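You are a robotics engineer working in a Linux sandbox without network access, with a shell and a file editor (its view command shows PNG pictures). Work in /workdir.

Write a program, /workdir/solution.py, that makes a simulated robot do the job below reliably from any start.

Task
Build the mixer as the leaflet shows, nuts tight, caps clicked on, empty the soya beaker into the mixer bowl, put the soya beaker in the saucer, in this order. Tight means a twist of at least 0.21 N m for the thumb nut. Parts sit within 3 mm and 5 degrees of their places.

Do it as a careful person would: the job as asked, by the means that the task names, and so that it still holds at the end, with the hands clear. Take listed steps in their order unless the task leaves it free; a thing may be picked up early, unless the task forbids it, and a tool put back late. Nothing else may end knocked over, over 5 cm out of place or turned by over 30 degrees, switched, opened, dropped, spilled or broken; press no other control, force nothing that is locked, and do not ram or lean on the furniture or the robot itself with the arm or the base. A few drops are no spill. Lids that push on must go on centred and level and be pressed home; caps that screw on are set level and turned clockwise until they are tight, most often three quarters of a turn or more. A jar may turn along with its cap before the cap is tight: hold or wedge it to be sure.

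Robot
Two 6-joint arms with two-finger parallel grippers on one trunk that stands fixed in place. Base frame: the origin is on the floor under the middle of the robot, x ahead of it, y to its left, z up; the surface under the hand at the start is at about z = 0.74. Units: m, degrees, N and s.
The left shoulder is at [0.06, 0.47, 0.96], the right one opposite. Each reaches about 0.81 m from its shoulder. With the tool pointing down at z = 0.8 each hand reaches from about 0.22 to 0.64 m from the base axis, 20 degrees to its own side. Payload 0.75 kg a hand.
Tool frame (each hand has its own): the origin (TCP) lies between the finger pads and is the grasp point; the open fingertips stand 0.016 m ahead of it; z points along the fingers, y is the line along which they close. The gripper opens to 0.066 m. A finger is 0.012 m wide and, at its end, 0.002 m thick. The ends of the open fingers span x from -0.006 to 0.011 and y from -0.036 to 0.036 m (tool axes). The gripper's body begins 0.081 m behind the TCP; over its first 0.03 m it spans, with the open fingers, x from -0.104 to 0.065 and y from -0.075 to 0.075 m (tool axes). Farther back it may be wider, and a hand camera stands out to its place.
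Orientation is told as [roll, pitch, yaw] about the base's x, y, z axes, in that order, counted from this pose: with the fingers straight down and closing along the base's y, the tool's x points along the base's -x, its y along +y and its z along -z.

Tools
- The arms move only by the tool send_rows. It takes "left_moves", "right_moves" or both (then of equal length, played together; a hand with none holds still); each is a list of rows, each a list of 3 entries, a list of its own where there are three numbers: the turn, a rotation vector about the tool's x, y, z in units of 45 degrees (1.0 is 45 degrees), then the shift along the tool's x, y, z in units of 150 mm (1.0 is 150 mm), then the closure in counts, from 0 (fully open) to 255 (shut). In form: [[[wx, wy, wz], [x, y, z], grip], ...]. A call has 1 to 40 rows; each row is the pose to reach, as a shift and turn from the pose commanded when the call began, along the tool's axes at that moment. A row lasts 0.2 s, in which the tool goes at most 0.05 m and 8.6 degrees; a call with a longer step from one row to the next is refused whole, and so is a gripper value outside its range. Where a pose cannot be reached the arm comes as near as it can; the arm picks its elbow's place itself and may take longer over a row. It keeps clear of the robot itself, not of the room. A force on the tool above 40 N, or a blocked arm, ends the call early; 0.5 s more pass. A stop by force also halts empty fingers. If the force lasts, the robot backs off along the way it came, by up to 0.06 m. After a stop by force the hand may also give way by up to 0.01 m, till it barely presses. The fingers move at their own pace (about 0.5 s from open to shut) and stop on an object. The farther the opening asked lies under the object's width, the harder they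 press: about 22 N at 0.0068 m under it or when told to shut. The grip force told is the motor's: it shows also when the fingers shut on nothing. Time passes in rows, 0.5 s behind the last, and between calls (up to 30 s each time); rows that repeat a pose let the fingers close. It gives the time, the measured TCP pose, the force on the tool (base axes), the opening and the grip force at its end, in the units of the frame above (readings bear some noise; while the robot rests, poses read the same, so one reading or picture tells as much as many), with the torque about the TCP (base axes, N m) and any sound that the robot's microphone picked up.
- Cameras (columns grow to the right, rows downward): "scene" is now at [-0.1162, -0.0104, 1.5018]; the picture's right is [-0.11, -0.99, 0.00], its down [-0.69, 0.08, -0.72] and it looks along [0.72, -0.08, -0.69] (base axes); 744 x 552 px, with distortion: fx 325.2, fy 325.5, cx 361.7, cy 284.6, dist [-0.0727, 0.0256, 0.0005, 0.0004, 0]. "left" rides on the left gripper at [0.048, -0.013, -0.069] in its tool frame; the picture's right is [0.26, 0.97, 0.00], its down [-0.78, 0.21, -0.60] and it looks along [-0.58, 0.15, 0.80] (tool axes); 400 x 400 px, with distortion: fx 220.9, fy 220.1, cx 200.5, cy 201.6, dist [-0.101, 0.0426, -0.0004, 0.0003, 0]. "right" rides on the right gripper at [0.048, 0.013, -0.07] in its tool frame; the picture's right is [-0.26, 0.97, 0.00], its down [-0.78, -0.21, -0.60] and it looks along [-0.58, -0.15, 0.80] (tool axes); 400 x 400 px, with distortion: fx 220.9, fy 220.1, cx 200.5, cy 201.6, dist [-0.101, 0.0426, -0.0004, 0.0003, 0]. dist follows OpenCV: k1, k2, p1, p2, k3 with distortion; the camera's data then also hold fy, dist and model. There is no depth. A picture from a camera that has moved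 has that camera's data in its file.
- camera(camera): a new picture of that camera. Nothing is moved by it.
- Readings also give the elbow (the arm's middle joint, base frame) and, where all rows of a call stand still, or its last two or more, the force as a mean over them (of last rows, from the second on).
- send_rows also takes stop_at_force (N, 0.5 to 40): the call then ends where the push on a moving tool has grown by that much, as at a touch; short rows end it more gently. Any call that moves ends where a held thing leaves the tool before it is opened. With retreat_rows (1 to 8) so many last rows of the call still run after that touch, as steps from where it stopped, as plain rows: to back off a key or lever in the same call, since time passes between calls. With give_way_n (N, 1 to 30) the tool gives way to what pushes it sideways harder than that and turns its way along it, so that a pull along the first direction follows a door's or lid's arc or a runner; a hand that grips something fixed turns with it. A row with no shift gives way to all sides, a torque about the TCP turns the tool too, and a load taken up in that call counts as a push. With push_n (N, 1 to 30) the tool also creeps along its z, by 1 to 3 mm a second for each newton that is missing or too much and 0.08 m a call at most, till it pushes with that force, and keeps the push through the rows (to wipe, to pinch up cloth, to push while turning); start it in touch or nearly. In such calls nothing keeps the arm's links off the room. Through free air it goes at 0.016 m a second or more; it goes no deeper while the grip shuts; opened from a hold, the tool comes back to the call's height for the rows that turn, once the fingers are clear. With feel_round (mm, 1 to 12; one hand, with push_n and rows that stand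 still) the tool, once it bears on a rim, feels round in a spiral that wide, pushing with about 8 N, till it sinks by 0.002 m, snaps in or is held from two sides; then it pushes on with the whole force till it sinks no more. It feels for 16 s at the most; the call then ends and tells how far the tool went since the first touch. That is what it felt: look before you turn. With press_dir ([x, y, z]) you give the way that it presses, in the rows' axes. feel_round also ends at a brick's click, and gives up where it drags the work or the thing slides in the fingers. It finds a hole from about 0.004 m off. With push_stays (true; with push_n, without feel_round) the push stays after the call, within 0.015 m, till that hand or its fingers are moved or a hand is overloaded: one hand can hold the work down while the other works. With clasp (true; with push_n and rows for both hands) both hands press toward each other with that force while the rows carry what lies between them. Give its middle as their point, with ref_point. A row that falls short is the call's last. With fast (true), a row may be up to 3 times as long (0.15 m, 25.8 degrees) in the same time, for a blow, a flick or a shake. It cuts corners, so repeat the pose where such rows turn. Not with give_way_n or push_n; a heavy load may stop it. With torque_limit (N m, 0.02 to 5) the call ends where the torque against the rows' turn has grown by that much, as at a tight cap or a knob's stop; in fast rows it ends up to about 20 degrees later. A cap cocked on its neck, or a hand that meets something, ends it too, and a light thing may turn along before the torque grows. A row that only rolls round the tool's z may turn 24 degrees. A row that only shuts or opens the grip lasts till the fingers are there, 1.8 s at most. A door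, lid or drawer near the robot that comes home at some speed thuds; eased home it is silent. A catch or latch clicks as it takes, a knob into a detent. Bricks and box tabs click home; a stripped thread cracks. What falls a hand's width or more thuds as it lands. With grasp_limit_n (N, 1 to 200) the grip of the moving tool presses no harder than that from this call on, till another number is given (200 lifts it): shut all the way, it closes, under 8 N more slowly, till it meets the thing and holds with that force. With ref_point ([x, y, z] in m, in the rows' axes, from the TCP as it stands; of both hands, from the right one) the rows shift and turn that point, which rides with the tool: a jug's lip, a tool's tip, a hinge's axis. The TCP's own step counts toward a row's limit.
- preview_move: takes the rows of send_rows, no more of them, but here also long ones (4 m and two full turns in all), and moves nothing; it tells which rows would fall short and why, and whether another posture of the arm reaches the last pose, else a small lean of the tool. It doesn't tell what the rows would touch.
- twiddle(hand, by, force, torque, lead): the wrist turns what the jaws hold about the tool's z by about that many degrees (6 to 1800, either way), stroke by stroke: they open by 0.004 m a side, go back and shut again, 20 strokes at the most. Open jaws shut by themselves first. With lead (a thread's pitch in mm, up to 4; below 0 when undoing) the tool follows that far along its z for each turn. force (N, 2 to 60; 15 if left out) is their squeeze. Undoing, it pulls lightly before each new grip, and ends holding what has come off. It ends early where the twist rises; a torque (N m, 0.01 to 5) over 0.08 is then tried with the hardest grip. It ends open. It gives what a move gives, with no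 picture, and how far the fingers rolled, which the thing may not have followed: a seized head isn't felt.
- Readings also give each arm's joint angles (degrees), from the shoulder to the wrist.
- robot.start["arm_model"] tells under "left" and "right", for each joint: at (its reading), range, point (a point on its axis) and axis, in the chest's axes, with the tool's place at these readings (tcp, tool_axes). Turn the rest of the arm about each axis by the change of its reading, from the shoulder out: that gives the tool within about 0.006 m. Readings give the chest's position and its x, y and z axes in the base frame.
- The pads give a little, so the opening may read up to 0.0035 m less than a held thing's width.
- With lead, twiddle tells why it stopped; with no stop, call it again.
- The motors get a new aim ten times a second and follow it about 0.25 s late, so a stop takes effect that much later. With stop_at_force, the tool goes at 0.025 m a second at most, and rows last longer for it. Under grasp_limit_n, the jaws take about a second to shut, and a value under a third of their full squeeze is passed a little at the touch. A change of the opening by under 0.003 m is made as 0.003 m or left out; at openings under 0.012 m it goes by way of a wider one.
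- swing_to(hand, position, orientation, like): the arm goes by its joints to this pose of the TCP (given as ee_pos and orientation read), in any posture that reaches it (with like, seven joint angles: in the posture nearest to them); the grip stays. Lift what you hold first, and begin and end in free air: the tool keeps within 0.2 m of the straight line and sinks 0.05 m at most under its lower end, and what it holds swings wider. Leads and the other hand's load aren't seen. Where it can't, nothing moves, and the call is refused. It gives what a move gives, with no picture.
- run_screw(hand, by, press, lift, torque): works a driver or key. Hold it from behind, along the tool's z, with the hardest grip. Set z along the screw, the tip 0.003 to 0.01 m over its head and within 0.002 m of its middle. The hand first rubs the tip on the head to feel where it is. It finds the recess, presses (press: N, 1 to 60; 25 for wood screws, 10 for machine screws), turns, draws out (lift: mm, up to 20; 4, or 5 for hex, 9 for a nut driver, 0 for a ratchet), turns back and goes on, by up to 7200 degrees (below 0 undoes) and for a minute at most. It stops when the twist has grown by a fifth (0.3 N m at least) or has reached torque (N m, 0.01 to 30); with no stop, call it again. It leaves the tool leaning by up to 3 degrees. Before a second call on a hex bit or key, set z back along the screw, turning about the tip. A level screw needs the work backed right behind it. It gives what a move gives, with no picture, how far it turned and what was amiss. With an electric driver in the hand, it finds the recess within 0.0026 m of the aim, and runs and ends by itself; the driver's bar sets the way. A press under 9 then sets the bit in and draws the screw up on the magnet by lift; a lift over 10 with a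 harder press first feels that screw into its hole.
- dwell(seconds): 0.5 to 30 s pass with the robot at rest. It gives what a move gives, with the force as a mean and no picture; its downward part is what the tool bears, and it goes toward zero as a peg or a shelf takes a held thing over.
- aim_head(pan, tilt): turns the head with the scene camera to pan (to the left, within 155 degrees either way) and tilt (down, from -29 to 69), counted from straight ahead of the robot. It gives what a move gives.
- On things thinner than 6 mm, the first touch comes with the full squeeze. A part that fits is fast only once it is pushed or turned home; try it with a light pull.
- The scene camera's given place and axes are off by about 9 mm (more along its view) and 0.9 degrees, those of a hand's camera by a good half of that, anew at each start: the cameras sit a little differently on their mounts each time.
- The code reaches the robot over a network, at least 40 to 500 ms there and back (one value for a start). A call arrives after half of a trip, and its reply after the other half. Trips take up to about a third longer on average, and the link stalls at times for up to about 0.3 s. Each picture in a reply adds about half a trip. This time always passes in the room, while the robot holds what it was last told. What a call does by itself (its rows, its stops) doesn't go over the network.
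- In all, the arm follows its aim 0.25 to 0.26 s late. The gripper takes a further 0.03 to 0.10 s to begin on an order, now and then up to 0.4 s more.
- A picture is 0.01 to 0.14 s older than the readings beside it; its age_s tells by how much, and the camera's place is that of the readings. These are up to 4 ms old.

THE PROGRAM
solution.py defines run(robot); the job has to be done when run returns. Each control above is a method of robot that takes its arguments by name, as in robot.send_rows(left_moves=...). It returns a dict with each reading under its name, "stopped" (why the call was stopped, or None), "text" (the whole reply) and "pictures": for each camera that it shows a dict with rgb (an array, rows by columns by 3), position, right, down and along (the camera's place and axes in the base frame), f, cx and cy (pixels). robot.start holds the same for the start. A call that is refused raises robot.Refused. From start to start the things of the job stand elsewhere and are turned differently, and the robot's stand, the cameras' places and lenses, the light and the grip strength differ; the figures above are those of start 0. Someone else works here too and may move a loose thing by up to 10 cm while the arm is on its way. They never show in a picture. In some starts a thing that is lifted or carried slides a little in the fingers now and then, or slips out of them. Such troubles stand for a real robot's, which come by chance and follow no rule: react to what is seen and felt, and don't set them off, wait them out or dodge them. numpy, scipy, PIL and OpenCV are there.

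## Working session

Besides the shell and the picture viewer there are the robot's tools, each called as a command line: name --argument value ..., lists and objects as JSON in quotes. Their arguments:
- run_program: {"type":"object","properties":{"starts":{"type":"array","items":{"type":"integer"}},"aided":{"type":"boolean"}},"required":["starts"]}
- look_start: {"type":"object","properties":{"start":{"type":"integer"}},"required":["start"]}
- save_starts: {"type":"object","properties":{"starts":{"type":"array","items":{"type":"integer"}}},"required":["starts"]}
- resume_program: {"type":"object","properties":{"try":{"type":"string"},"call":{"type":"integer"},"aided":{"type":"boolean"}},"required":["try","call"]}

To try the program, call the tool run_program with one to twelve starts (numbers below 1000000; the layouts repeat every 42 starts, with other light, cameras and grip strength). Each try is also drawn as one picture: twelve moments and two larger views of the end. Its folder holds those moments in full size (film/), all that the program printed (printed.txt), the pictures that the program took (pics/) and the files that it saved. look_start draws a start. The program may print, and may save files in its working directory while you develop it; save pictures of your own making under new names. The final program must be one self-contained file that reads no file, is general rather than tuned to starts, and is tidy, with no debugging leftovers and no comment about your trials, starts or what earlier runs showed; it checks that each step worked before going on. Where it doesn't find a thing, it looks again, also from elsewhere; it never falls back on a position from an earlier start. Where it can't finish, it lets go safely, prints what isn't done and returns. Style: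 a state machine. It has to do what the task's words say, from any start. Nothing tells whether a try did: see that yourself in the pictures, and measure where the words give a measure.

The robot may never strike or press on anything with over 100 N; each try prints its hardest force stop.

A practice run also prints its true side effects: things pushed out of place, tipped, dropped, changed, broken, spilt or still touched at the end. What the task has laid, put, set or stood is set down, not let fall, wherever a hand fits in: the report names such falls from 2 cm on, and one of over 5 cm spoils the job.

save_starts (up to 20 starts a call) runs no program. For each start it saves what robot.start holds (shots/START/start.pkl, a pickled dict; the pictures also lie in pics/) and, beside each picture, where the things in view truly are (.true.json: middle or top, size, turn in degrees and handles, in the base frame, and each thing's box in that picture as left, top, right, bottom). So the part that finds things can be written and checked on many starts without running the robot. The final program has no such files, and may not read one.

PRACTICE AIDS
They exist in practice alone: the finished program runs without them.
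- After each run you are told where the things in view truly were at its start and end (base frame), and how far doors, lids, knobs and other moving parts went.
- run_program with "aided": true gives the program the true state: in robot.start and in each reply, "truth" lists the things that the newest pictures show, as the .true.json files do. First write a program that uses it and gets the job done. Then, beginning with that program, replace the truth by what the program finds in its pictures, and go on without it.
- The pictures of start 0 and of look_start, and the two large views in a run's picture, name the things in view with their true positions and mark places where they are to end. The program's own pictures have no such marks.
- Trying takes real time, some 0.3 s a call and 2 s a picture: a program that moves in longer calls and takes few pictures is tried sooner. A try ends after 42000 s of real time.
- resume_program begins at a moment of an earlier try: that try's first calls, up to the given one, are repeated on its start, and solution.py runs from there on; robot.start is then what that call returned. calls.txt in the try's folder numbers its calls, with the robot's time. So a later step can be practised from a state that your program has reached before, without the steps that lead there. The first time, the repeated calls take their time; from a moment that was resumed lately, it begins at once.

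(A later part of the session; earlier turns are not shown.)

```bash
cd /workdir && cat src/h_x_find.py | sed -n 1,193p
```

```text
# ---------------------------------------------------------------------------
# Finding things in a set of views
# ---------------------------------------------------------------------------

PALE = ("white", "steel")
ON_ITS_SIDE, UPSIDE_DOWN = rot_y(np.pi / 2), rot_y(np.pi)


def mosaic(views, height, measure):
    """The mean over the views, on a level plane, of an image that measure makes with a mask of its valid pixels."""
    points = np.dstack([CELLS, np.full(CELLS.shape[:2], height)])
    total, count = 0.0, 0.3
    for view in views:
        pixels, shown = view.pixels_of(points)
        image, valid = (sample(x.astype(np.float32), pixels) for x in measure(view))
        total, count = total + shown * valid * image, count + shown * valid
    return total / count


def explained(view, world, material):
    """The pixels that known things account for. Other materials may still show on the flat supports."""
    mask, back = np.zeros((view.height, view.width), bool), inv(view.pose)
    for thing in world.things:
        if thing.known:
            T = back @ thing.pose
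            drawn, inside = view.silhouettes.get(thing, (None, None))
            if drawn is None or np.abs(drawn - T).max() > 0.003:
                inside = view.silhouette(thing.shape, T, 2.5 * MM)
                view.silhouettes[thing] = T, inside
            if thing.name in world.SUPPORTS and material != thing.kind.material:
                inside = inside & ~cv2.erode(inside.astype(np.uint8), np.ones((9, 9))).astype(bool)
            mask |= inside
    return mask


def measure_table(world, views):
    """Finds the table's front and right edges as long straight lines with a plain surface beside them."""
    lines = mosaic(views, TABLE_Z, lambda view: (view.busy, ~explained(view, world, "white")))
    for axis, places, along in ((0, np.arange(0.15, 0.35, 0.002), np.arange(-0.55, 0.4, 0.01)),
                                (1, np.arange(-0.76, -0.54, 0.002), np.arange(0.32, 0.7, 0.005))):
        best = 0.0
        for slant in np.arange(-3, 3.1, 0.5) * DEG:
            across = places[:, None] + (along - along.mean()) * slant
            points = np.dstack(np.broadcast_arrays(across, along)[::1 - 2 * axis])
            strength = read_map(lines, points).mean(1)
            drop = strength[:-10] / (np.convolve(strength, np.ones(7) / 7, "valid")[4:] + 0.1)
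            if drop.max() > best:
                best, world.table[0, axis] = drop.max(), across[drop.argmax()].max()
    world.wall = world.table[0, 1] - 0.033


def hints(thing, views, most):
    """Places where the views show the thing's colour, or for a pale thing any edges, that nothing accounts for."""
    kind, world = thing.kind, thing.world

    def measure(view):
        image = view.busy if kind.material in PALE else view.looks(MATERIALS.index(kind.material))
        valid = ~explained(view, world, kind.material)
        return image * valid, 0.3 + 0.7 * valid

    size = np.hypot(*np.ptp(kind.shape.corners, axis=0)[:2]) / 2
    height = np.median(kind.shape.cloud[:, 2]) + TABLE_Z
    evidence = mosaic(views, height, measure) * world.on_table(CELLS, 4 * MM)
    evidence = blur(evidence.astype(np.float32), 0.45 * size / CELL)
    for _ in range(most):
        peak = np.unravel_index(evidence.argmax(), evidence.shape)
        if evidence[peak] < 0.025:
            return
        yield CELLS[peak]
        evidence[np.linalg.norm(CELLS - CELLS[peak], axis=2) < max(0.9 * size, 0.018)] = 0


def best_views(thing, views):
    """The views that show the thing, those that show it largest and most complete first."""
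    points = apply(thing.pose, thing.shape.cloud[::5])
    sizes = []
    for view in views:
        shown, back = view.pixels_of(points)[1], inv(view.pose)
        for shape, T, _ in blockers_for(thing, view.pose):
            shown[shown] = ~shape.hides(inv(T)[:3, 3], apply(inv(T) @ back, points[shown]), -2 * MM)
        sizes.append(shown.mean() ** 2 * (shown.mean() > 0.1) / norm(apply(back, thing.middle)))
    return [views[k] for k in np.argsort(sizes)[::-1] if sizes[k] > 0]


def trial_fit(view, thing, T, covariance):
    """Fits the thing near T without telling the filter. Returns the fit, and the pose on its support."""
    thing.reset(thing.estimator, T, covariance)
    seen_at, A = relative(thing, view)
    spread = thing.estimator.spread(A)
    fit = Fit(view, thing.shape, seen_at, spread, blockers_for(thing, view.pose))
    share = covariance @ A[:, thing.index].T @ np.linalg.inv(spread)
    return fit, nudged(T, share @ pose_gap(fit.pose, seen_at))


def merit(fit, kind):
    """How well a fit bears the thing out: by its edges, and by its colour unless it is pale."""
    return fit.support * (1 if kind.material in PALE else 0.5 + 0.5 * soft(fit.likeness, 0.1, 0.6))


def borne_out(thing, T, views):
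    """The mean merit of a pose in the views, where a single view counts for less, and the pose made better."""
    total, weight, reach = 0.0, 2.0, 3 + 0.02 * thing.shape.radius / MM
    for view in views:
        fit, fitted = trial_fit(view, thing, T, variances([reach, reach, 0.2], [0.05, 0.05, 4]))
        total, weight = total + merit(fit, thing.kind) * np.sqrt(fit.length), weight + np.sqrt(fit.length)
        T = fitted if fit.support > 0.6 else T
    return total / weight, T


def turns_to_try(thing):
    """The ways it may rest, each with the doubt in its heading."""
    kind = thing.kind
    headings = (-15, 0, 15) if thing.name == "leaflet" else range(0, round(kind.period / DEG) or 1, 30)
    turns = [(rot_z(yaw * DEG), 14 if kind.period else 0.05) for yaw in headings]
    return turns + [(rot_z(yaw * DEG) @ ON_ITS_SIDE, 14) for yaw in range(0, 180, 30) if kind.topples]


def at_rest(thing, R, xy):
    return resting_pose(thing.shape, R, xy, thing.world.floor_at(xy))


def settled(thing, T):
    """The pose in which a thing comes to rest from T: on an end or on its side, whichever is nearer."""
    level = T[:3, 2] * ([0, 0, 1] if abs(T[2, 2]) > 0.6 else [1, 1, 0]) if thing.kind.topples else UP
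    return at_rest(thing, rot_between(T[:3, 2], level) @ T[:3, :3], apply(T, thing.shape.centre)[:2])


def find(thing, views, enough=0.55, most=8):
    """Looks for a thing all over the views, and tells the filter where it is. True if it is found."""
    kind, shape, estimator = thing.kind, thing.shape, thing.estimator
    last, reach = thing.pose, 3 + 0.2 * shape.radius / MM
    thing.known, best = False, (0.0, None)
    for xy in hints(thing, views, most):
        thing.reset(estimator, at_rest(thing, np.eye(3), xy), np.zeros((6, 6)))
        showing, tried = best_views(thing, views)[:4], []
        for view, (R, yaw) in itertools.product(showing[:2], turns_to_try(thing)):
            fit, T = trial_fit(view, thing, at_rest(thing, R, xy), variances([reach, reach, 0.2], [0.05, 0.05, yaw]))
            tried.append((merit(fit, kind), at_rest(thing, T[:3, :3], apply(T, shape.centre)[:2])))
        for _, T in sorted(tried, key=first, reverse=True)[:3]:
            best = max(best, borne_out(thing, T, showing), key=first)
        if best[0] > (0.62 if shape.radius > 0.1 else 0.72):
            break
    thing.merit, thing.examined = best[0], False
    thing.reset(estimator, best[1] if best[0] > enough else last, variances([reach / 2, reach / 2, 0.2], [0.05, 0.05, 5]))
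    if best[0] > enough:
        thing.known = thing.name == "leaflet" or any([observe(view, thing) for view in best_views(thing, views)])
    return thing.known


def end_evidence(view, thing, T):
    """Above zero if the end that faces the camera looks as it should at T. The tops of caps and nuts
    are plain; underneath, a cap has a dark hole and a nut the edges of a collar."""
    radii = {"nut": (7, 8, 9), "crank cap": (1.2, 5.8), "shaft cap": (1.2, 5.8)}.get(thing.name)
    if not radii:
        return 0.0
    rings = np.multiply.outer(radii, [rot_z(a * DEG)[:, 0] * MM for a in range(0, 360, 30)])
    toward = unit(apply(inv(T), [0, 0, 0]) - thing.shape.centre)[2]
    pixels = view.project(apply(T, rings + UP * thing.shape.corners[:, 2].max() * (toward > 0)))
    if thing.name == "nut":
        underside = soft(sample(view.busy.astype(np.float32), pixels).mean(), 0.2, 0.4)
    else:
        underside = soft(np.divide(*np.median(sample(view.level, pixels).sum(2), axis=1)), 0.8, 0.45)
    return soft(abs(toward), 0.25, 0.45) * view.shows(pixels).all() * (1 - 2 * underside) * np.sign(toward)


def make_out(thing, views):
    """Decides from close views which way up a thing is and whether it leans. False if it isn't there."""
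    kind, shape, start, middle = thing.kind, thing.shape, thing.pose, thing.middle
    leans = [np.eye(3)] + [rot_exp(rot_z(a * DEG)[:, 0] * 25 * DEG) for a in range(0, 360, 60)]
    tried = []
    for lean, flip in itertools.product(leans, (np.eye(3), UPSIDE_DOWN)):
        R, score = lean @ start[:3, :3] @ flip, 0.02 * flip[2, 2]
        T = pose(R, middle - R @ shape.centre)
        for view, doubt in zip(views * 2, (12, 6, 3, 3)):
            fit, T = trial_fit(view, thing, T, variances([doubt / 4, doubt / 4, 1.5], doubt))
            if doubt == 3:
                score += (merit(fit, kind) + 0.3 * end_evidence(view, thing, fit.pose)) / 2
        tried.append((score - 0.04 * soft(leaning(T), 5 * DEG, 12 * DEG), T))
    score, T = max(tried, key=first)
    if thing.name == "sleeve" and T[2, 2] < 0:
        T = T @ pose(UPSIDE_DOWN, 2 * shape.centre)
    doubt = variances([2, 2, 1.5], 3)
    if leaning(T) < 7 * DEG:
        T, doubt = settled(thing, T), variances([2, 2, 0.2], [0.05, 0.05, 4])
    thing.reset(thing.estimator, T, doubt)
    thing.merit = score
    thing.known = thing.examined = score > 0.55 and any([observe(view, thing) for view in views])
    return thing.known


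def leaning(T):
    """How far a round thing is from standing on an end or lying on its side."""
    return abs(wrap(angle_between(T[:3, 2], UP), np.pi / 2))
```

```bash
cd /workdir && sed -n 1,178p src/l_walk.py; sed -n '/def hides/,$p' src/b_shape.py | sed -n 9,30p
```

```text
# ---------------------------------------------------------------------------
# Walking the stand, by its posts, to where the right hand can work on it from straight above
# ---------------------------------------------------------------------------

# The stand is heavy, but a pull across one post swings it easily about the other, and a slanting pull also
# makes that other one creep after. A swing is told by the pulled post's end (1 or -1), the turn, the creep
# as a share of the arc, and the stand's places (x, y, heading) on the way.
Swing = namedtuple("Swing", "end turn creep places")
POST = POST_X * MM
PLATE = np.array([0.145, 0.075])
SWINGS = np.array([(end, sense * turn * DEG, creep) for end in (1, -1) for sense in (1, -1)
                   for turn, creep in ((6, 0), (11, 0), (17, 0), (24, 0), (32, 0), (41, 0), (17, 0.35), (32, 0.35))])


def along(angles):
    return np.stack([np.cos(angles), np.sin(angles)], -1)


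def place_of(T):
    return np.r_[T[:2, 3], heading(T[:, 0])]


def pose_at(place):
    return pose(rot_z(place[2]), np.r_[place[:2], TABLE_Z])


def post_at(places, end):
    return places[..., :2] + POST * along(places[..., 2]) * np.asarray(end)[..., None]


def swung(place, end, turn, creep):
    end, turn = np.asarray(end)[..., None], np.asarray(turn)[..., None]
    crept = 2 * POST * np.abs(turn) * np.asarray(creep)[..., None] * along(place[2] + turn[..., 0] / 2)
    middle = place[:2] + end * (crept + POST * (along(place[2] + turn[..., 0]) - along(place[2])))
    return np.concatenate([middle, place[2] + turn], -1)


def pull_heading(place, swing):
    """The way in which the post has to be pulled at a place."""
    return place[2] + np.pi * (swing.end < 0) + np.sign(swing.turn) * (np.pi / 2 - np.arctan(2 * swing.creep))


def swing_made(place, end, shift):
    """The turn and the creep that go with a shift of the pulled post."""
    spoke = 2 * POST * end * along(place[2])
    gained = norm(spoke + shift) / norm(spoke)
    turn = wrap(heading(spoke + shift) - heading(spoke)) * (1 + gained) / 2
    return turn, (gained - 1) / max(abs(turn), 2 * DEG)


def plate_distances(places, points):
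    """How far the points lie outside the stand's plate, for each of its places."""
    off, axis = points - places[..., None, :2], along(places[..., None, 2])
    beyond = np.abs(np.stack([(off * axis).sum(-1), (off * axis[..., ::-1] * [-1, 1]).sum(-1)], -1)) - PLATE
    return np.linalg.norm(np.maximum(beyond, 0), axis=-1)


def unhandiness(places, left, right):
    """How badly places suit the work: both posts are for the right hand, the middle for the left as well.
    But first of all the posts have to leave the way of the wrist to a far part that they block."""
    posts = post_at(places[..., None, :], [1, -1])
    reach = np.linalg.norm(posts - right.shoulder[:2], axis=-1)
    across = np.linalg.norm(places[..., :2] - left.shoulder[:2], axis=-1)
    excess = [(reach - 0.515) / 0.03, (reach - 0.54) / 0.008, (0.31 - posts[..., 0]) / 0.02, (across[..., None] - 0.68) / 0.04]
    for thing in right.world.blocked[:1]:
        inward = unit(min((hand.shoulder[:2] - thing.middle[:2] for hand in (left, right)), key=norm))
        excess = [0.1 * term for term in excess] + [
            (0.13 - np.linalg.norm(posts - thing.middle[:2] - back * inward, axis=-1)) / 0.01 for back in (0.08, 0.18)]
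    return sum((np.maximum(term, 0) ** 2).sum(-1) for term in excess)


def pull_costs(hand, places, end):
    """How awkward it is to pull a post at these places; an arm reaches less far for a pull along itself."""
    posts = post_at(places, end)
    off = posts - hand.shoulder[:2]
    radial = np.abs((unit(off) * along(places[..., 2] + np.pi / 2)).sum(-1))
    beyond = np.linalg.norm(off, axis=-1) - (0.72 - 0.07 * soft(radial, 0.5, 1))
    return np.where((beyond < 0) & (posts[..., 0] > 0.27), soft(beyond, -0.06, 0), np.inf)


def plan_walks(hands, stand):
    """Walks, best first, as their cost, their swings and the things that have to make way."""
    world, start = stand.world, place_of(stand.pose)
    things, outlines = [thing for thing in world.standing(stand) if thing.loose], []
    for thing in things:
        points = apply(thing.pose, thing.shape.cloud)
        points = points[points[:, 2] < TABLE_Z + 0.14, :2]
        outlines.append(points[np.unique(np.round(points / 0.02), axis=0, return_index=True)[1]].astype(np.float32))
    bother = np.array([{"bridge": 3, "bowl": 4}.get(thing.name, 1.5) if thing.kind.pinches else 1e3 for thing in things])
    stubborn = np.array([thing.stubborn for thing in things])
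    berths = np.where((bother < 1e3) & (stubborn == 0), 0.026, 0.014)
    bother += stubborn ** 2
    beam, taken = [(0.0, start, [], np.zeros(len(things), bool))], set()
    walks, (end, turn, creep) = [(unhandiness(start, *hands), [], beam[0][3])], SWINGS.T
    gaps = np.array([plate_distances(start, outline).min() for outline in outlines])
    for depth in range(8):
        steps, margins = [], np.clip(gaps - 2 * MM, MM, berths + 0.003 * min(depth, 3))
        for spent, place, swings, hit in beam:
            places = np.stack([swung(place, end, turn * share, creep) for share in (0, 0.25, 0.5, 0.75, 1)], 1)
            cost = spent + 1 + 0.5 * np.abs(turn) + 5 * creep
            cost += np.min([pull_costs(hand, places, end[:, None]).max(1) for hand in hands], 0)
            corners = places[:, -1, 0] - np.abs(along(places[:, -1, 2])) @ PLATE
            ranks = cost + 2 * np.log1p(unhandiness(places[:, -1], *hands))
            steps += [[ranks[k], cost[k], hit, swings + [Swing(*SWINGS[k], places[k])]]
                      for k in np.flatnonzero(np.isfinite(cost) & (corners > world.table[0, 0] + 0.01))]
        swept = np.array([step[3][-1].places[1:] for step in steps], np.float32).reshape(-1, 4, 3)
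        room = np.array([plate_distances(swept, outline).min((1, 2)) for outline in outlines]).T
        for step, hit in zip(steps, room < margins):
            step[2] = step[2] | hit
            step[0] += step[2] @ bother
        beam = []
        for rank, spent, hit, swings in sorted(steps, key=first):
            place = swings[-1].places[-1]
            walks.append((spent + hit @ bother + unhandiness(place, *hands), swings, hit))
            cell = tuple(np.round(place / [0.015, 0.015, 0.1]))
            if rank < 1e3 and cell not in taken and len(beam) < 200:
                taken.add(cell)
                beam.append((spent, place, swings, hit))
        if not beam or min(beam, key=first)[0] > min(walks, key=first)[0]:
            break
    return [(cost, swings, list(itertools.compress(things, hit)))
            for cost, swings, hit in sorted(walks, key=first)[:400] if cost < 1e3]


def plan_pull(hands, stand, swing, *gone):
    """The hand and the tool's first pose for a swing, with the post crossing a finger that pushes it; or None."""
    obstacles, options = stand.world.obstacles(stand, *gone), []
    obstacles.add(BARE_POST, pose(p=np.r_[post_at(swing.places[0], -swing.end), TABLE_Z]))
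    posts, ahead = post_at(swing.places, swing.end), pull_heading(swing.places[2], swing)
    leans = 30, 45, 58, -30, -45, -58
    for skew_angle, side, lean, height in itertools.product(range(-45, 46, 15), (90, -90), leans, (0.06, 0.085)):
        R = rot_z(ahead + (side + skew_angle) * DEG) @ rot_y(lean * DEG) @ TOOL_DOWN
        poses = [pose(R, np.r_[post, TABLE_Z + height] - R @ [PAD_X, 0, -2 * MM]) for post in posts]
        poses = np.array([backed(poses[0], 0.05)] + poses)
        for hand in hands:
            cost = hand.strain(poses).max() + 0.3 * hand.view_cost(poses[1]) + (skew_angle / 40) ** 2 + 10 * height
            options.append((cost, hand, poses))
    for cost, hand, poses in sorted(options, key=first):
        if cost < 12 and all(hand.clearance(obstacles, T, 0.034) > 0.012 for T in poses):
            return hand, poses[1]
    return None


def pull(hand, stand, swing, grasp):
    """Takes the post and draws it round the other one, pushing harder only as long as it lags."""
    local = inv(stand.pose) @ grasp
    hand.set_grip(0.034)
    for back in (0.05, 0.025):
        (hand.travel if back > 0.03 else hand.move)(backed(stand.pose @ local, back))
        if not hand.look(stand) and not hand.look(stand):
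            raise Setback("the stand is not where it was seen")
    hand.move(stand.pose @ local, 0.01)
    hand.settle(stand.pose @ local, across=2 * MM, along=3 * MM, lean=2 * DEG, tries=2)
    hand.check()
    hand.set_grip(0, 2)
    try:
        if not 3 * MM < hand.gap < 12 * MM:
            raise Setback("the fingers did not close on the post")
        start, place, sense = hand.pose, place_of(stand.pose), np.sign(swing.turn)
        force, turned, stops = 0.0, 0.0, 0
        for _ in range(8 + int(abs(swing.turn) / (2 * DEG))):
            aim = sense * min(abs(swing.turn), sense * turned + 4.5 * DEG)
            goal = swung(place, swing.end, aim, swing.creep)
            shift, ahead = post_at(goal, swing.end) - post_at(place, swing.end), along(pull_heading(goal, swing))
            hand.bear(hand.readings_for(nudged(start, np.r_[shift, 0, 0, 0, 0])), force * np.r_[ahead, 0], np.zeros(3))
            turned = swing_made(place, swing.end, (hand.pose - start)[:2, 3])[0]
            force = 0.0 if hand.stopped else np.clip(force + 45 * sense * (aim - turned), 0, 26)
            stops += bool(hand.stopped)
            if sense * (swing.turn - turned) < DEG or stops > 1 or hand.gap < 3 * MM:
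                break
        hand.relax(3)
        place = swung(place, swing.end, *swing_made(place, swing.end, (hand.pose - start)[:2, 3]))
        A = np.eye(6)
        A[:3, 3:] = skew(np.r_[along(place[2]) * POST * swing.end, 0])
        stand.reset(stand.estimator, pose_at(place), A @ variances([5, 5, 0.2], [0.05, 0.05, 1.5 + 5 * abs(turned)]) @ A.T)
    finally:
        hand.set_grip(0.04, 2)
        hand.withdraw(0.05)
        for planes, hollow in self.solids:
            start = planes[:, :3] @ eye + planes[:, 3] - margin
            rate = ray[near] @ planes[:, :3].T
            t = -start / np.where(np.abs(rate) < 1e-12, 1e-12, rate)
            entry = np.where(rate < 0, t, -np.inf)
            leave = np.where(rate >= 0, t, np.inf).min(1)
            hit = np.maximum(entry.max(1), 0) < np.minimum(leave, 1)
            if hollow:
                inside = (leave - 1) * np.linalg.norm(ray[near], axis=1) > 4 * MM + margin
                hit &= ~(inside & ((entry.argmax(1) == 0) | (entry.max(1) < 0)))
            hidden[near] |= hit
        return hidden
```

```bash
cd /workdir && ls && wc -l src/*.py && free -m && nproc && cat dev/aid.py
```

```text
dev
dry.sh
dryall.sh
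dv.py
lg.py
m.py
mont.py
old
pics
pk.py
plot.py
reach.py
runs
shots
sm.py
solution.py
src
start0
stats.py
t1.py
t10.py
t11.py
t12.py
t13.py
t14.py
t15.py
t16.py
t17.py
t18.py
t19.py
t2.py
t20.py
t21.py
t22.py
t23.py
t24.py
t25.py
t26.py
t27.py
t28.py
t29.py
t3.py
t30.py
t31.py
t32.py
t33.py
t34.py
t35.py
t36.py
t37.py
t38.py
t39.py
t4.py
t40.py
t41.py
t42.py
t43.py
t44.py
t45.py
t46.py
t47.py
t48.py
t49.py
t5.py
t50.py
t51.py
t52.py
t53.py
t54.py
t55.py
t56.py
t6.py
t7.py
t8.py
t9.py
tab.py
tr.py
v
   117 src/a_geom.py
   176 src/b_shape.py
   237 src/c_picture.py
   190 src/d_parts.py
    86 src/e_estimator.py
   297 src/f_arm.py
   203 src/g_sight.py
   105 src/h_world.py
   193 src/h_x_find.py
   263 src/i_hand.py
   299 src/j_carry.py
   290 src/k_seat.py
   178 src/l_walk.py
    94 src/m_pour.py
   459 src/z_job.py
  3187 total
               total        used        free      shared  buff/cache   available
Mem:            3984         345        3554          13         310        3639
Swap:              0           0           0
2
import pickle,os,io,time,sys,traceback
np.set_printoptions(precision=1,suppress=True,linewidth=200)
NAMES={'mixer stand':'stand','mixer bowl':'bowl','mixer paddle':'paddle','mixer bridge':'bridge','long sleeve':'sleeve','shaft bush':'bush','mixer crank':'crank','thumb nut':'nut','shaft cap':'shaft cap','crank cap':'crank cap','soya beaker':'beaker','saucer':'saucer','peg board':'board'}
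RESUME=None; UNTIL=None
class Spy:
    def __init__(self,robot): self.r=robot; self.start=robot.start; self.Refused=robot.Refused; self.n=0; self.t=0; self.last=None; self.truth=None
    def __getattr__(self,name):
        f=getattr(self.r,name)
        def g(**k):
            self.n+=1; r=f(**k); self.t=r.get('t',self.t)
            if name!='camera': self.last=r
            else: self.truth=r.get('truth')
            ex={a:b for a,b in r.items() if not a.startswith(('left','right','chest','head','stop')) and a not in('t','text','truth','pictures') and b}
            if ex: log('   ++',str(ex)[:200])
            if r.get('stopped') and 'torque_limit' not in k: log('   !!',r['stopped'][11:90])
            return r
        return g
SPY=None; LOGF=None
def log(*a): print('%5d'%SPY.n,*a,file=LOGF,flush=True)
def save(name,obj):
    class P(pickle.Pickler):
        def persistent_id(s,o):
            if o is SPY: return 'robot'
            if isinstance(o,Picture): return 'pic'
            if isinstance(o,type) and globals().get(o.__name__) is o and o.__module__==Spy.__module__: return 'c:'+o.__name__
            if isinstance(o,Shape): return 's:'+next(n for n,x in shapes().items() if x is o)
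    with open(f'ck/{name}.pkl','wb') as f: P(f).dump((SPY.n,obj))
def shapes(): return {**{n:k.shape for n,k in KINDS.items()},'PEG':PEG,'MIXER':MIXER,'ER':ELBOW_ROOM}
def load(path):
    class U(pickle.Unpickler):
        def persistent_load(s,i): return SPY if i=='robot' else None if i=='pic' else shapes()[i[2:]] if i[0]=='s' else globals()[i[2:]]
    SPY.n,obj=U(open(path,'rb')).load()
    for t in obj.world.things: t.__dict__.setdefault('stubborn',0)
    for t in obj.world.things: t.__dict__.setdefault('home',None)
    for t in obj.steps:
        t.__dict__.setdefault('presses',0)
        if 'checks' not in t.__dict__:
            t.checks=0
            if t.name=='crank': t.seat=t.seat._replace(proud=3.5*MM)
            if t.seated:
                d=t.done; t.confirm(2 if t.name=='bowl' else 1.2,10 if t.name=='crank' else 1.2); t.done=d
                if t.name=='bush': obj.steps[1].guide_by(t,91*MM)
    for t in obj.hands: t.__dict__.setdefault('clicked',False)
    obj.world.__dict__.setdefault('blocked',[])
    return obj
def show(view,things,name):
    z=2; im=np.clip(view.level*np.array([200,180,150])*0.9,0,255).astype(np.uint8)[:,:,::-1]; im=cv2.resize(np.ascontiguousarray(im),None,fx=z,fy=z,interpolation=cv2.INTER_CUBIC)
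    for t,ok in things.items():
        c=Contour(view,t.shape,inv(view.pose)@t.pose,blockers_for(t,view.pose))
        for u,v in np.round((c.pixels[::2]+.5)*z-.5).astype(int): im[v:v+2,u:u+2]=(255,0,255) if ok else (0,0,255)
    cv2.putText(im,name,(5,25),0,.9,(0,255,255),2); cv2.imwrite('look/'+name+'.jpg',im)
def wrapped(owner,name):
    def deco(f):
        old=getattr(owner,name) if owner else globals()[name]
        new=lambda *a,**k:f(old,*a,**k)
        setattr(owner,name,new) if owner else globals().__setitem__(name,new)
    return deco
LOOKLOG=[]; FITS={}
@wrapped(Fit,'__init__')
def _(old,self,picture,shape,*a,**k):
    old(self,picture,shape,*a,**k); FITS[id(shape)]=max(FITS.get(id(shape),0),self.support)
@wrapped(Hand,'look')
def _(old,self,*w,**k):
    FITS.clear(); r=old(self,*w,**k); show(self.view,self.seen,'%04d'%SPY.n); v=self.view
    LOOKLOG.append(dict(n=SPY.n,side=self.side,q=v.q,gap=v.gap,cam=v.pose,key=int(v.rgb.astype(np.int64).sum()),tc=v.rgb[9,9]/np.maximum(v.level[9,9],1e-9),wanted=[t.name for t in w],seen=[(t.name,ok) for t,ok in self.seen.items()],truth=SPY.truth,est=[(t.name,t.pose,t.held) for t in self.world.things if t.known]))
    bad=['%s:%s %.2f'%(t.name,ok,FITS.get(id(t.shape),0)) for t,ok in self.seen.items() if ok is False or (not ok and t in w)]
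    if bad: log('   look',*bad)
    return r
@wrapped(None,'pick_up')
def _(old,thing,plan):
    log('  pick',thing.name,plan.hand.side,'cost %.1f lean %d w %.0f'%(plan.cost,plan.grasp.lean,plan.grasp.pinch.width*1e3),thing.middle*1e3,'->',plan.target[:3,3]*1e3); old(thing,plan); log('   gap %.1f'%(plan.hand.gap*1e3),'in hand',(thing.local-inv(plan.grasp.held))[:3,3]*1e3,'turn',pose_gap(thing.local,inv(plan.grasp.held))[3:]/DEG)
@wrapped(None,'pull')
def _(old,hand,stand,drag,grasp):
    p0=place_of(stand.pose); old(hand,stand,drag,grasp); log('  pull',hand.side,drag.end,round(drag.turn/DEG),'creep'*bool(drag.creep),p0*[1e3,1e3,57.3],'want',drag.places[-1]*[1e3,1e3,57.3],'guess',place_of(stand.pose)*[1e3,1e3,57.3])
@wrapped(None,'drag')
def _(old,thing,plan):
    log('  drag',thing.name,plan.hand.side,thing.pose[:3,3]*1e3,'->',plan.target[:3,3]*1e3); old(thing,plan)
@wrapped(None,'find')
def _(old,thing,*a,**k):
    r=old(thing,*a,**k)
    if not r or thing.merit<.7 or JOB.surveys>1 or len(a)>1: log('  find',thing.name,r,'%.2f'%thing.merit,thing.middle*1e3)
    return r
@wrapped(None,'make_out')
def _(old,thing,views):
    r=old(thing,views); show(views[-1],{thing:r},'%04dm'%SPY.n); log('  make_out',thing.name,r,'%.2f'%thing.merit,'axis',thing.pose[:3,2]*10); return r
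def at(F): return F.place*1e3
Fitting.pecked=lambda F,entry:log('   peck off',F.offset[:2]*1e3,'rim %.1f yaw %.1f'%(entry*1e3,heading((inv(F.seat.parent.pose@F.local)@F.thing.pose)[:,0])/DEG*bool(F.thing.kind.period)),'at',at(F))
@wrapped(Fitting,'back_out')
def _(old,F,s):
    a=at(F); r=old(F,s); log('    back out from',a,'to',at(F),'middle',r*1e3); return r
@wrapped(Fitting,'rattle')
def _(old,F,*a,**k): h=F.height; old(F,*a,**k); log('   rattle %.1f'%(h*1e3),at(F))
@wrapped(Fitting,'let_go')
def _(old,F):
    a=at(F); r=old(F); log('   let go at',a,'seen',r,(F.thing.local-F.seat.local)[:3,3]*1e3); return r
@wrapped(Arm,'bear')
def _(old,h,q,force,point):
    r=old(h,q,force,point); log('    bear',force,'at',apply(h.pose,point)*1e3,'read',h.force,'gap %.1f'%(h.gap*1e3)); return r
@wrapped(Arm,'send')
def _(old,h,c,**o):
    q=h.q[5]; r=old(h,c,**o)
    if 'torque_limit' in o: log('    stroke %.0f twist %.2f gap %.1f'%((h.q[5]-q)/DEG,h.twist,h.gap*1e3),h.stopped and h.stopped[:30] or '')
    return r
@wrapped(Arm,'relax')
def _(old,h,*a):
    if h.twist<-.25: log('    final twist %.2f'%h.twist)
    return old(h,*a)
def run(robot):
    global SPY,LOGF,JOB
    SPY=Spy(robot); LOGF=open('dev.log','w'); os.makedirs('ck',exist_ok=True); os.makedirs('look',exist_ok=True)
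    if RESUME: JOB=job=load(RESUME); state=job.choose
    else: JOB=job=Job(SPY); state=job.wake
    try:
        while state:
            if state.__name__=='choose': save('%04d'%SPY.n,job)
            else: log('== %s'%state.__name__,'(%s)'%(job.left_to_do() or [''])[0],'t %.0f'%SPY.t,*[place_of(job.stand.pose)*[1e3,1e3,57.3]]*(state.__name__=='walk_stand'))
            if UNTIL and UNTIL(job,state): break
            try: state=state()
            except (Setback,robot.Refused) as e:
                log('SETBACK',e,'/'.join(f.name for f in traceback.extract_tb(e.__traceback__)[1:] if f.name not in('<lambda>','_')))
                job.setbacks[job.left_to_do()[:1]]+=1; state=job.recover if job.setbacks[job.left_to_do()[:1]]<min(MOST_SETBACKS,6) else job.give_up
    except Exception: log(traceback.format_exc()); print('CRASH')
    pickle.dump(LOOKLOG,open('looks.pkl','wb'))
    log('stand',place_of(job.stand.pose)*[1e3,1e3,57.3],'t %.0f'%SPY.t,'setbacks',sum(job.setbacks.values()))
```

```bash
cd /workdir && cat src/l_walk.py
```

```text
# ---------------------------------------------------------------------------
# Walking the stand, by its posts, to where the right hand can work on it from straight above
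# ---------------------------------------------------------------------------

# The stand is heavy, but a pull across one post swings it easily about the other, and a slanting pull also
# makes that other one creep after. A swing is told by the pulled post's end (1 or -1), the turn, the creep
# as a share of the arc, and the stand's places (x, y, heading) on the way.
Swing = namedtuple("Swing", "end turn creep places")
POST = POST_X * MM
PLATE = np.array([0.145, 0.075])
SWINGS = np.array([(end, sense * turn * DEG, creep) for end in (1, -1) for sense in (1, -1)
                   for turn, creep in ((6, 0), (11, 0), (17, 0), (24, 0), (32, 0), (41, 0), (17, 0.35), (32, 0.35))])


def along(angles):
    return np.stack([np.cos(angles), np.sin(angles)], -1)


def place_of(T):
    return np.r_[T[:2, 3], heading(T[:, 0])]


def pose_at(place):
    return pose(rot_z(place[2]), np.r_[place[:2], TABLE_Z])


def post_at(places, end):
    return places[..., :2] + POST * along(places[..., 2]) * np.asarray(end)[..., None]


def swung(place, end, turn, creep):
    end, turn = np.asarray(end)[..., None], np.asarray(turn)[..., None]
    crept = 2 * POST * np.abs(turn) * np.asarray(creep)[..., None] * along(place[2] + turn[..., 0] / 2)
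    middle = place[:2] + end * (crept + POST * (along(place[2] + turn[..., 0]) - along(place[2])))
    return np.concatenate([middle, place[2] + turn], -1)


def pull_heading(place, swing):
    """The way in which the post has to be pulled at a place."""
    return place[2] + np.pi * (swing.end < 0) + np.sign(swing.turn) * (np.pi / 2 - np.arctan(2 * swing.creep))


def swing_made(place, end, shift):
    """The turn and the creep that go with a shift of the pulled post."""
    spoke = 2 * POST * end * along(place[2])
    gained = norm(spoke + shift) / norm(spoke)
    turn = wrap(heading(spoke + shift) - heading(spoke)) * (1 + gained) / 2
    return turn, (gained - 1) / max(abs(turn), 2 * DEG)


def plate_distances(places, points):
    """How far the points lie outside the stand's plate, for each of its places."""
    off, axis = points - places[..., None, :2], along(places[..., None, 2])
    beyond = np.abs(np.stack([(off * axis).sum(-1), (off * axis[..., ::-1] * [-1, 1]).sum(-1)], -1)) - PLATE
    return np.linalg.norm(np.maximum(beyond, 0), axis=-1)


def unhandiness(places, left, right):
    """How badly places suit the work: both posts are for the right hand, the middle for the left as well.
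    But first of all the posts have to leave the way of the wrist to a far part that they block."""
    posts = post_at(places[..., None, :], [1, -1])
    reach = np.linalg.norm(posts - right.shoulder[:2], axis=-1)
    across = np.linalg.norm(places[..., :2] - left.shoulder[:2], axis=-1)
    excess = [(reach - 0.515) / 0.03, (reach - 0.54) / 0.008, (0.31 - posts[..., 0]) / 0.02, (across[..., None] - 0.68) / 0.04]
    for thing in right.world.blocked[:1]:
        inward = unit(min((hand.shoulder[:2] - thing.middle[:2] for hand in (left, right)), key=norm))
        excess = [0.1 * term for term in excess] + [
            (0.13 - np.linalg.norm(posts - thing.middle[:2] - back * inward, axis=-1)) / 0.01 for back in (0.08, 0.18)]
    return sum((np.maximum(term, 0) ** 2).sum(-1) for term in excess)


def pull_costs(hand, places, end):
    """How awkward it is to pull a post at these places; an arm reaches less far for a pull along itself."""
    posts = post_at(places, end)
    off = posts - hand.shoulder[:2]
    radial = np.abs((unit(off) * along(places[..., 2] + np.pi / 2)).sum(-1))
    beyond = np.linalg.norm(off, axis=-1) - (0.72 - 0.07 * soft(radial, 0.5, 1))
    return np.where((beyond < 0) & (posts[..., 0] > 0.27), soft(beyond, -0.06, 0), np.inf)


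def plan_walks(hands, stand):
    """Walks, best first, as their cost, their swings and the things that have to make way."""
    world, start = stand.world, place_of(stand.pose)
    things, outlines = [thing for thing in world.standing(stand) if thing.loose], []
    for thing in things:
        points = apply(thing.pose, thing.shape.cloud)
        points = points[points[:, 2] < TABLE_Z + 0.14, :2]
        outlines.append(points[np.unique(np.round(points / 0.02), axis=0, return_index=True)[1]].astype(np.float32))
    bother = np.array([{"bridge": 3, "bowl": 4}.get(thing.name, 1.5) if thing.kind.pinches else 1e3 for thing in things])
    stubborn = np.array([thing.stubborn for thing in things])
    berths = np.where((bother < 1e3) & (stubborn == 0), 0.026, 0.014)
    bother += stubborn ** 2
    beam, taken = [(0.0, start, [], np.zeros(len(things), bool))], set()
    walks, (end, turn, creep) = [(unhandiness(start, *hands), [], beam[0][3])], SWINGS.T
    gaps = np.array([plate_distances(start, outline).min() for outline in outlines])
    for depth in range(8):
        steps, margins = [], np.clip(gaps - 2 * MM, MM, berths + 0.003 * min(depth, 3))
        for spent, place, swings, hit in beam:
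            places = np.stack([swung(place, end, turn * share, creep) for share in (0, 0.25, 0.5, 0.75, 1)], 1)
            cost = spent + 1 + 0.5 * np.abs(turn) + 5 * creep
            cost += np.min([pull_costs(hand, places, end[:, None]).max(1) for hand in hands], 0)
            corners = places[:, -1, 0] - np.abs(along(places[:, -1, 2])) @ PLATE
            ranks = cost + 2 * np.log1p(unhandiness(places[:, -1], *hands))
            steps += [[ranks[k], cost[k], hit, swings + [Swing(*SWINGS[k], places[k])]]
                      for k in np.flatnonzero(np.isfinite(cost) & (corners > world.table[0, 0] + 0.01))]
        swept = np.array([step[3][-1].places[1:] for step in steps], np.float32).reshape(-1, 4, 3)
        room = np.array([plate_distances(swept, outline).min((1, 2)) for outline in outlines]).T
        for step, hit in zip(steps, room < margins):
            step[2] = step[2] | hit
            step[0] += step[2] @ bother
        beam = []
        for rank, spent, hit, swings in sorted(steps, key=first):
            place = swings[-1].places[-1]
            walks.append((spent + hit @ bother + unhandiness(place, *hands), swings, hit))
            cell = tuple(np.round(place / [0.015, 0.015, 0.1]))
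            if rank < 1e3 and cell not in taken and len(beam) < 200:
                taken.add(cell)
                beam.append((spent, place, swings, hit))
        if not beam or min(beam, key=first)[0] > min(walks, key=first)[0]:
            break
    return [(cost, swings, list(itertools.compress(things, hit)))
            for cost, swings, hit in sorted(walks, key=first)[:400] if cost < 1e3]


def plan_pull(hands, stand, swing, *gone):
    """The hand and the tool's first pose for a swing, with the post crossing a finger that pushes it; or None."""
    obstacles, options = stand.world.obstacles(stand, *gone), []
    obstacles.add(BARE_POST, pose(p=np.r_[post_at(swing.places[0], -swing.end), TABLE_Z]))
    posts, ahead = post_at(swing.places, swing.end), pull_heading(swing.places[2], swing)
    leans = 30, 45, 58, -30, -45, -58
    for skew_angle, side, lean, height in itertools.product(range(-45, 46, 15), (90, -90), leans, (0.06, 0.085)):
        R = rot_z(ahead + (side + skew_angle) * DEG) @ rot_y(lean * DEG) @ TOOL_DOWN
        poses = [pose(R, np.r_[post, TABLE_Z + height] - R @ [PAD_X, 0, -2 * MM]) for post in posts]
        poses = np.array([backed(poses[0], 0.05)] + poses)
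        for hand in hands:
            cost = hand.strain(poses).max() + 0.3 * hand.view_cost(poses[1]) + (skew_angle / 40) ** 2 + 10 * height
            options.append((cost, hand, poses))
    for cost, hand, poses in sorted(options, key=first):
        if cost < 12 and all(hand.clearance(obstacles, T, 0.034) > 0.012 for T in poses):
            return hand, poses[1]
    return None


def pull(hand, stand, swing, grasp):
    """Takes the post and draws it round the other one, pushing harder only as long as it lags."""
    local = inv(stand.pose) @ grasp
    hand.set_grip(0.034)
    for back in (0.05, 0.025):
        (hand.travel if back > 0.03 else hand.move)(backed(stand.pose @ local, back))
        if not hand.look(stand) and not hand.look(stand):
            raise Setback("the stand is not where it was seen")
    hand.move(stand.pose @ local, 0.01)
    hand.settle(stand.pose @ local, across=2 * MM, along=3 * MM, lean=2 * DEG, tries=2)
    hand.check()
    hand.set_grip(0, 2)
    try:
        if not 3 * MM < hand.gap < 12 * MM:
            raise Setback("the fingers did not close on the post")
        start, place, sense = hand.pose, place_of(stand.pose), np.sign(swing.turn)
        force, turned, stops = 0.0, 0.0, 0
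        for _ in range(8 + int(abs(swing.turn) / (2 * DEG))):
            aim = sense * min(abs(swing.turn), sense * turned + 4.5 * DEG)
            goal = swung(place, swing.end, aim, swing.creep)
            shift, ahead = post_at(goal, swing.end) - post_at(place, swing.end), along(pull_heading(goal, swing))
            hand.bear(hand.readings_for(nudged(start, np.r_[shift, 0, 0, 0, 0])), force * np.r_[ahead, 0], np.zeros(3))
            turned = swing_made(place, swing.end, (hand.pose - start)[:2, 3])[0]
            force = 0.0 if hand.stopped else np.clip(force + 45 * sense * (aim - turned), 0, 26)
            stops += bool(hand.stopped)
            if sense * (swing.turn - turned) < DEG or stops > 1 or hand.gap < 3 * MM:
                break
        hand.relax(3)
        place = swung(place, swing.end, *swing_made(place, swing.end, (hand.pose - start)[:2, 3]))
        A = np.eye(6)
        A[:3, 3:] = skew(np.r_[along(place[2]) * POST * swing.end, 0])
        stand.reset(stand.estimator, pose_at(place), A @ variances([5, 5, 0.2], [0.05, 0.05, 1.5 + 5 * abs(turned)]) @ A.T)
    finally:
        hand.set_grip(0.04, 2)
        hand.withdraw(0.05)
```

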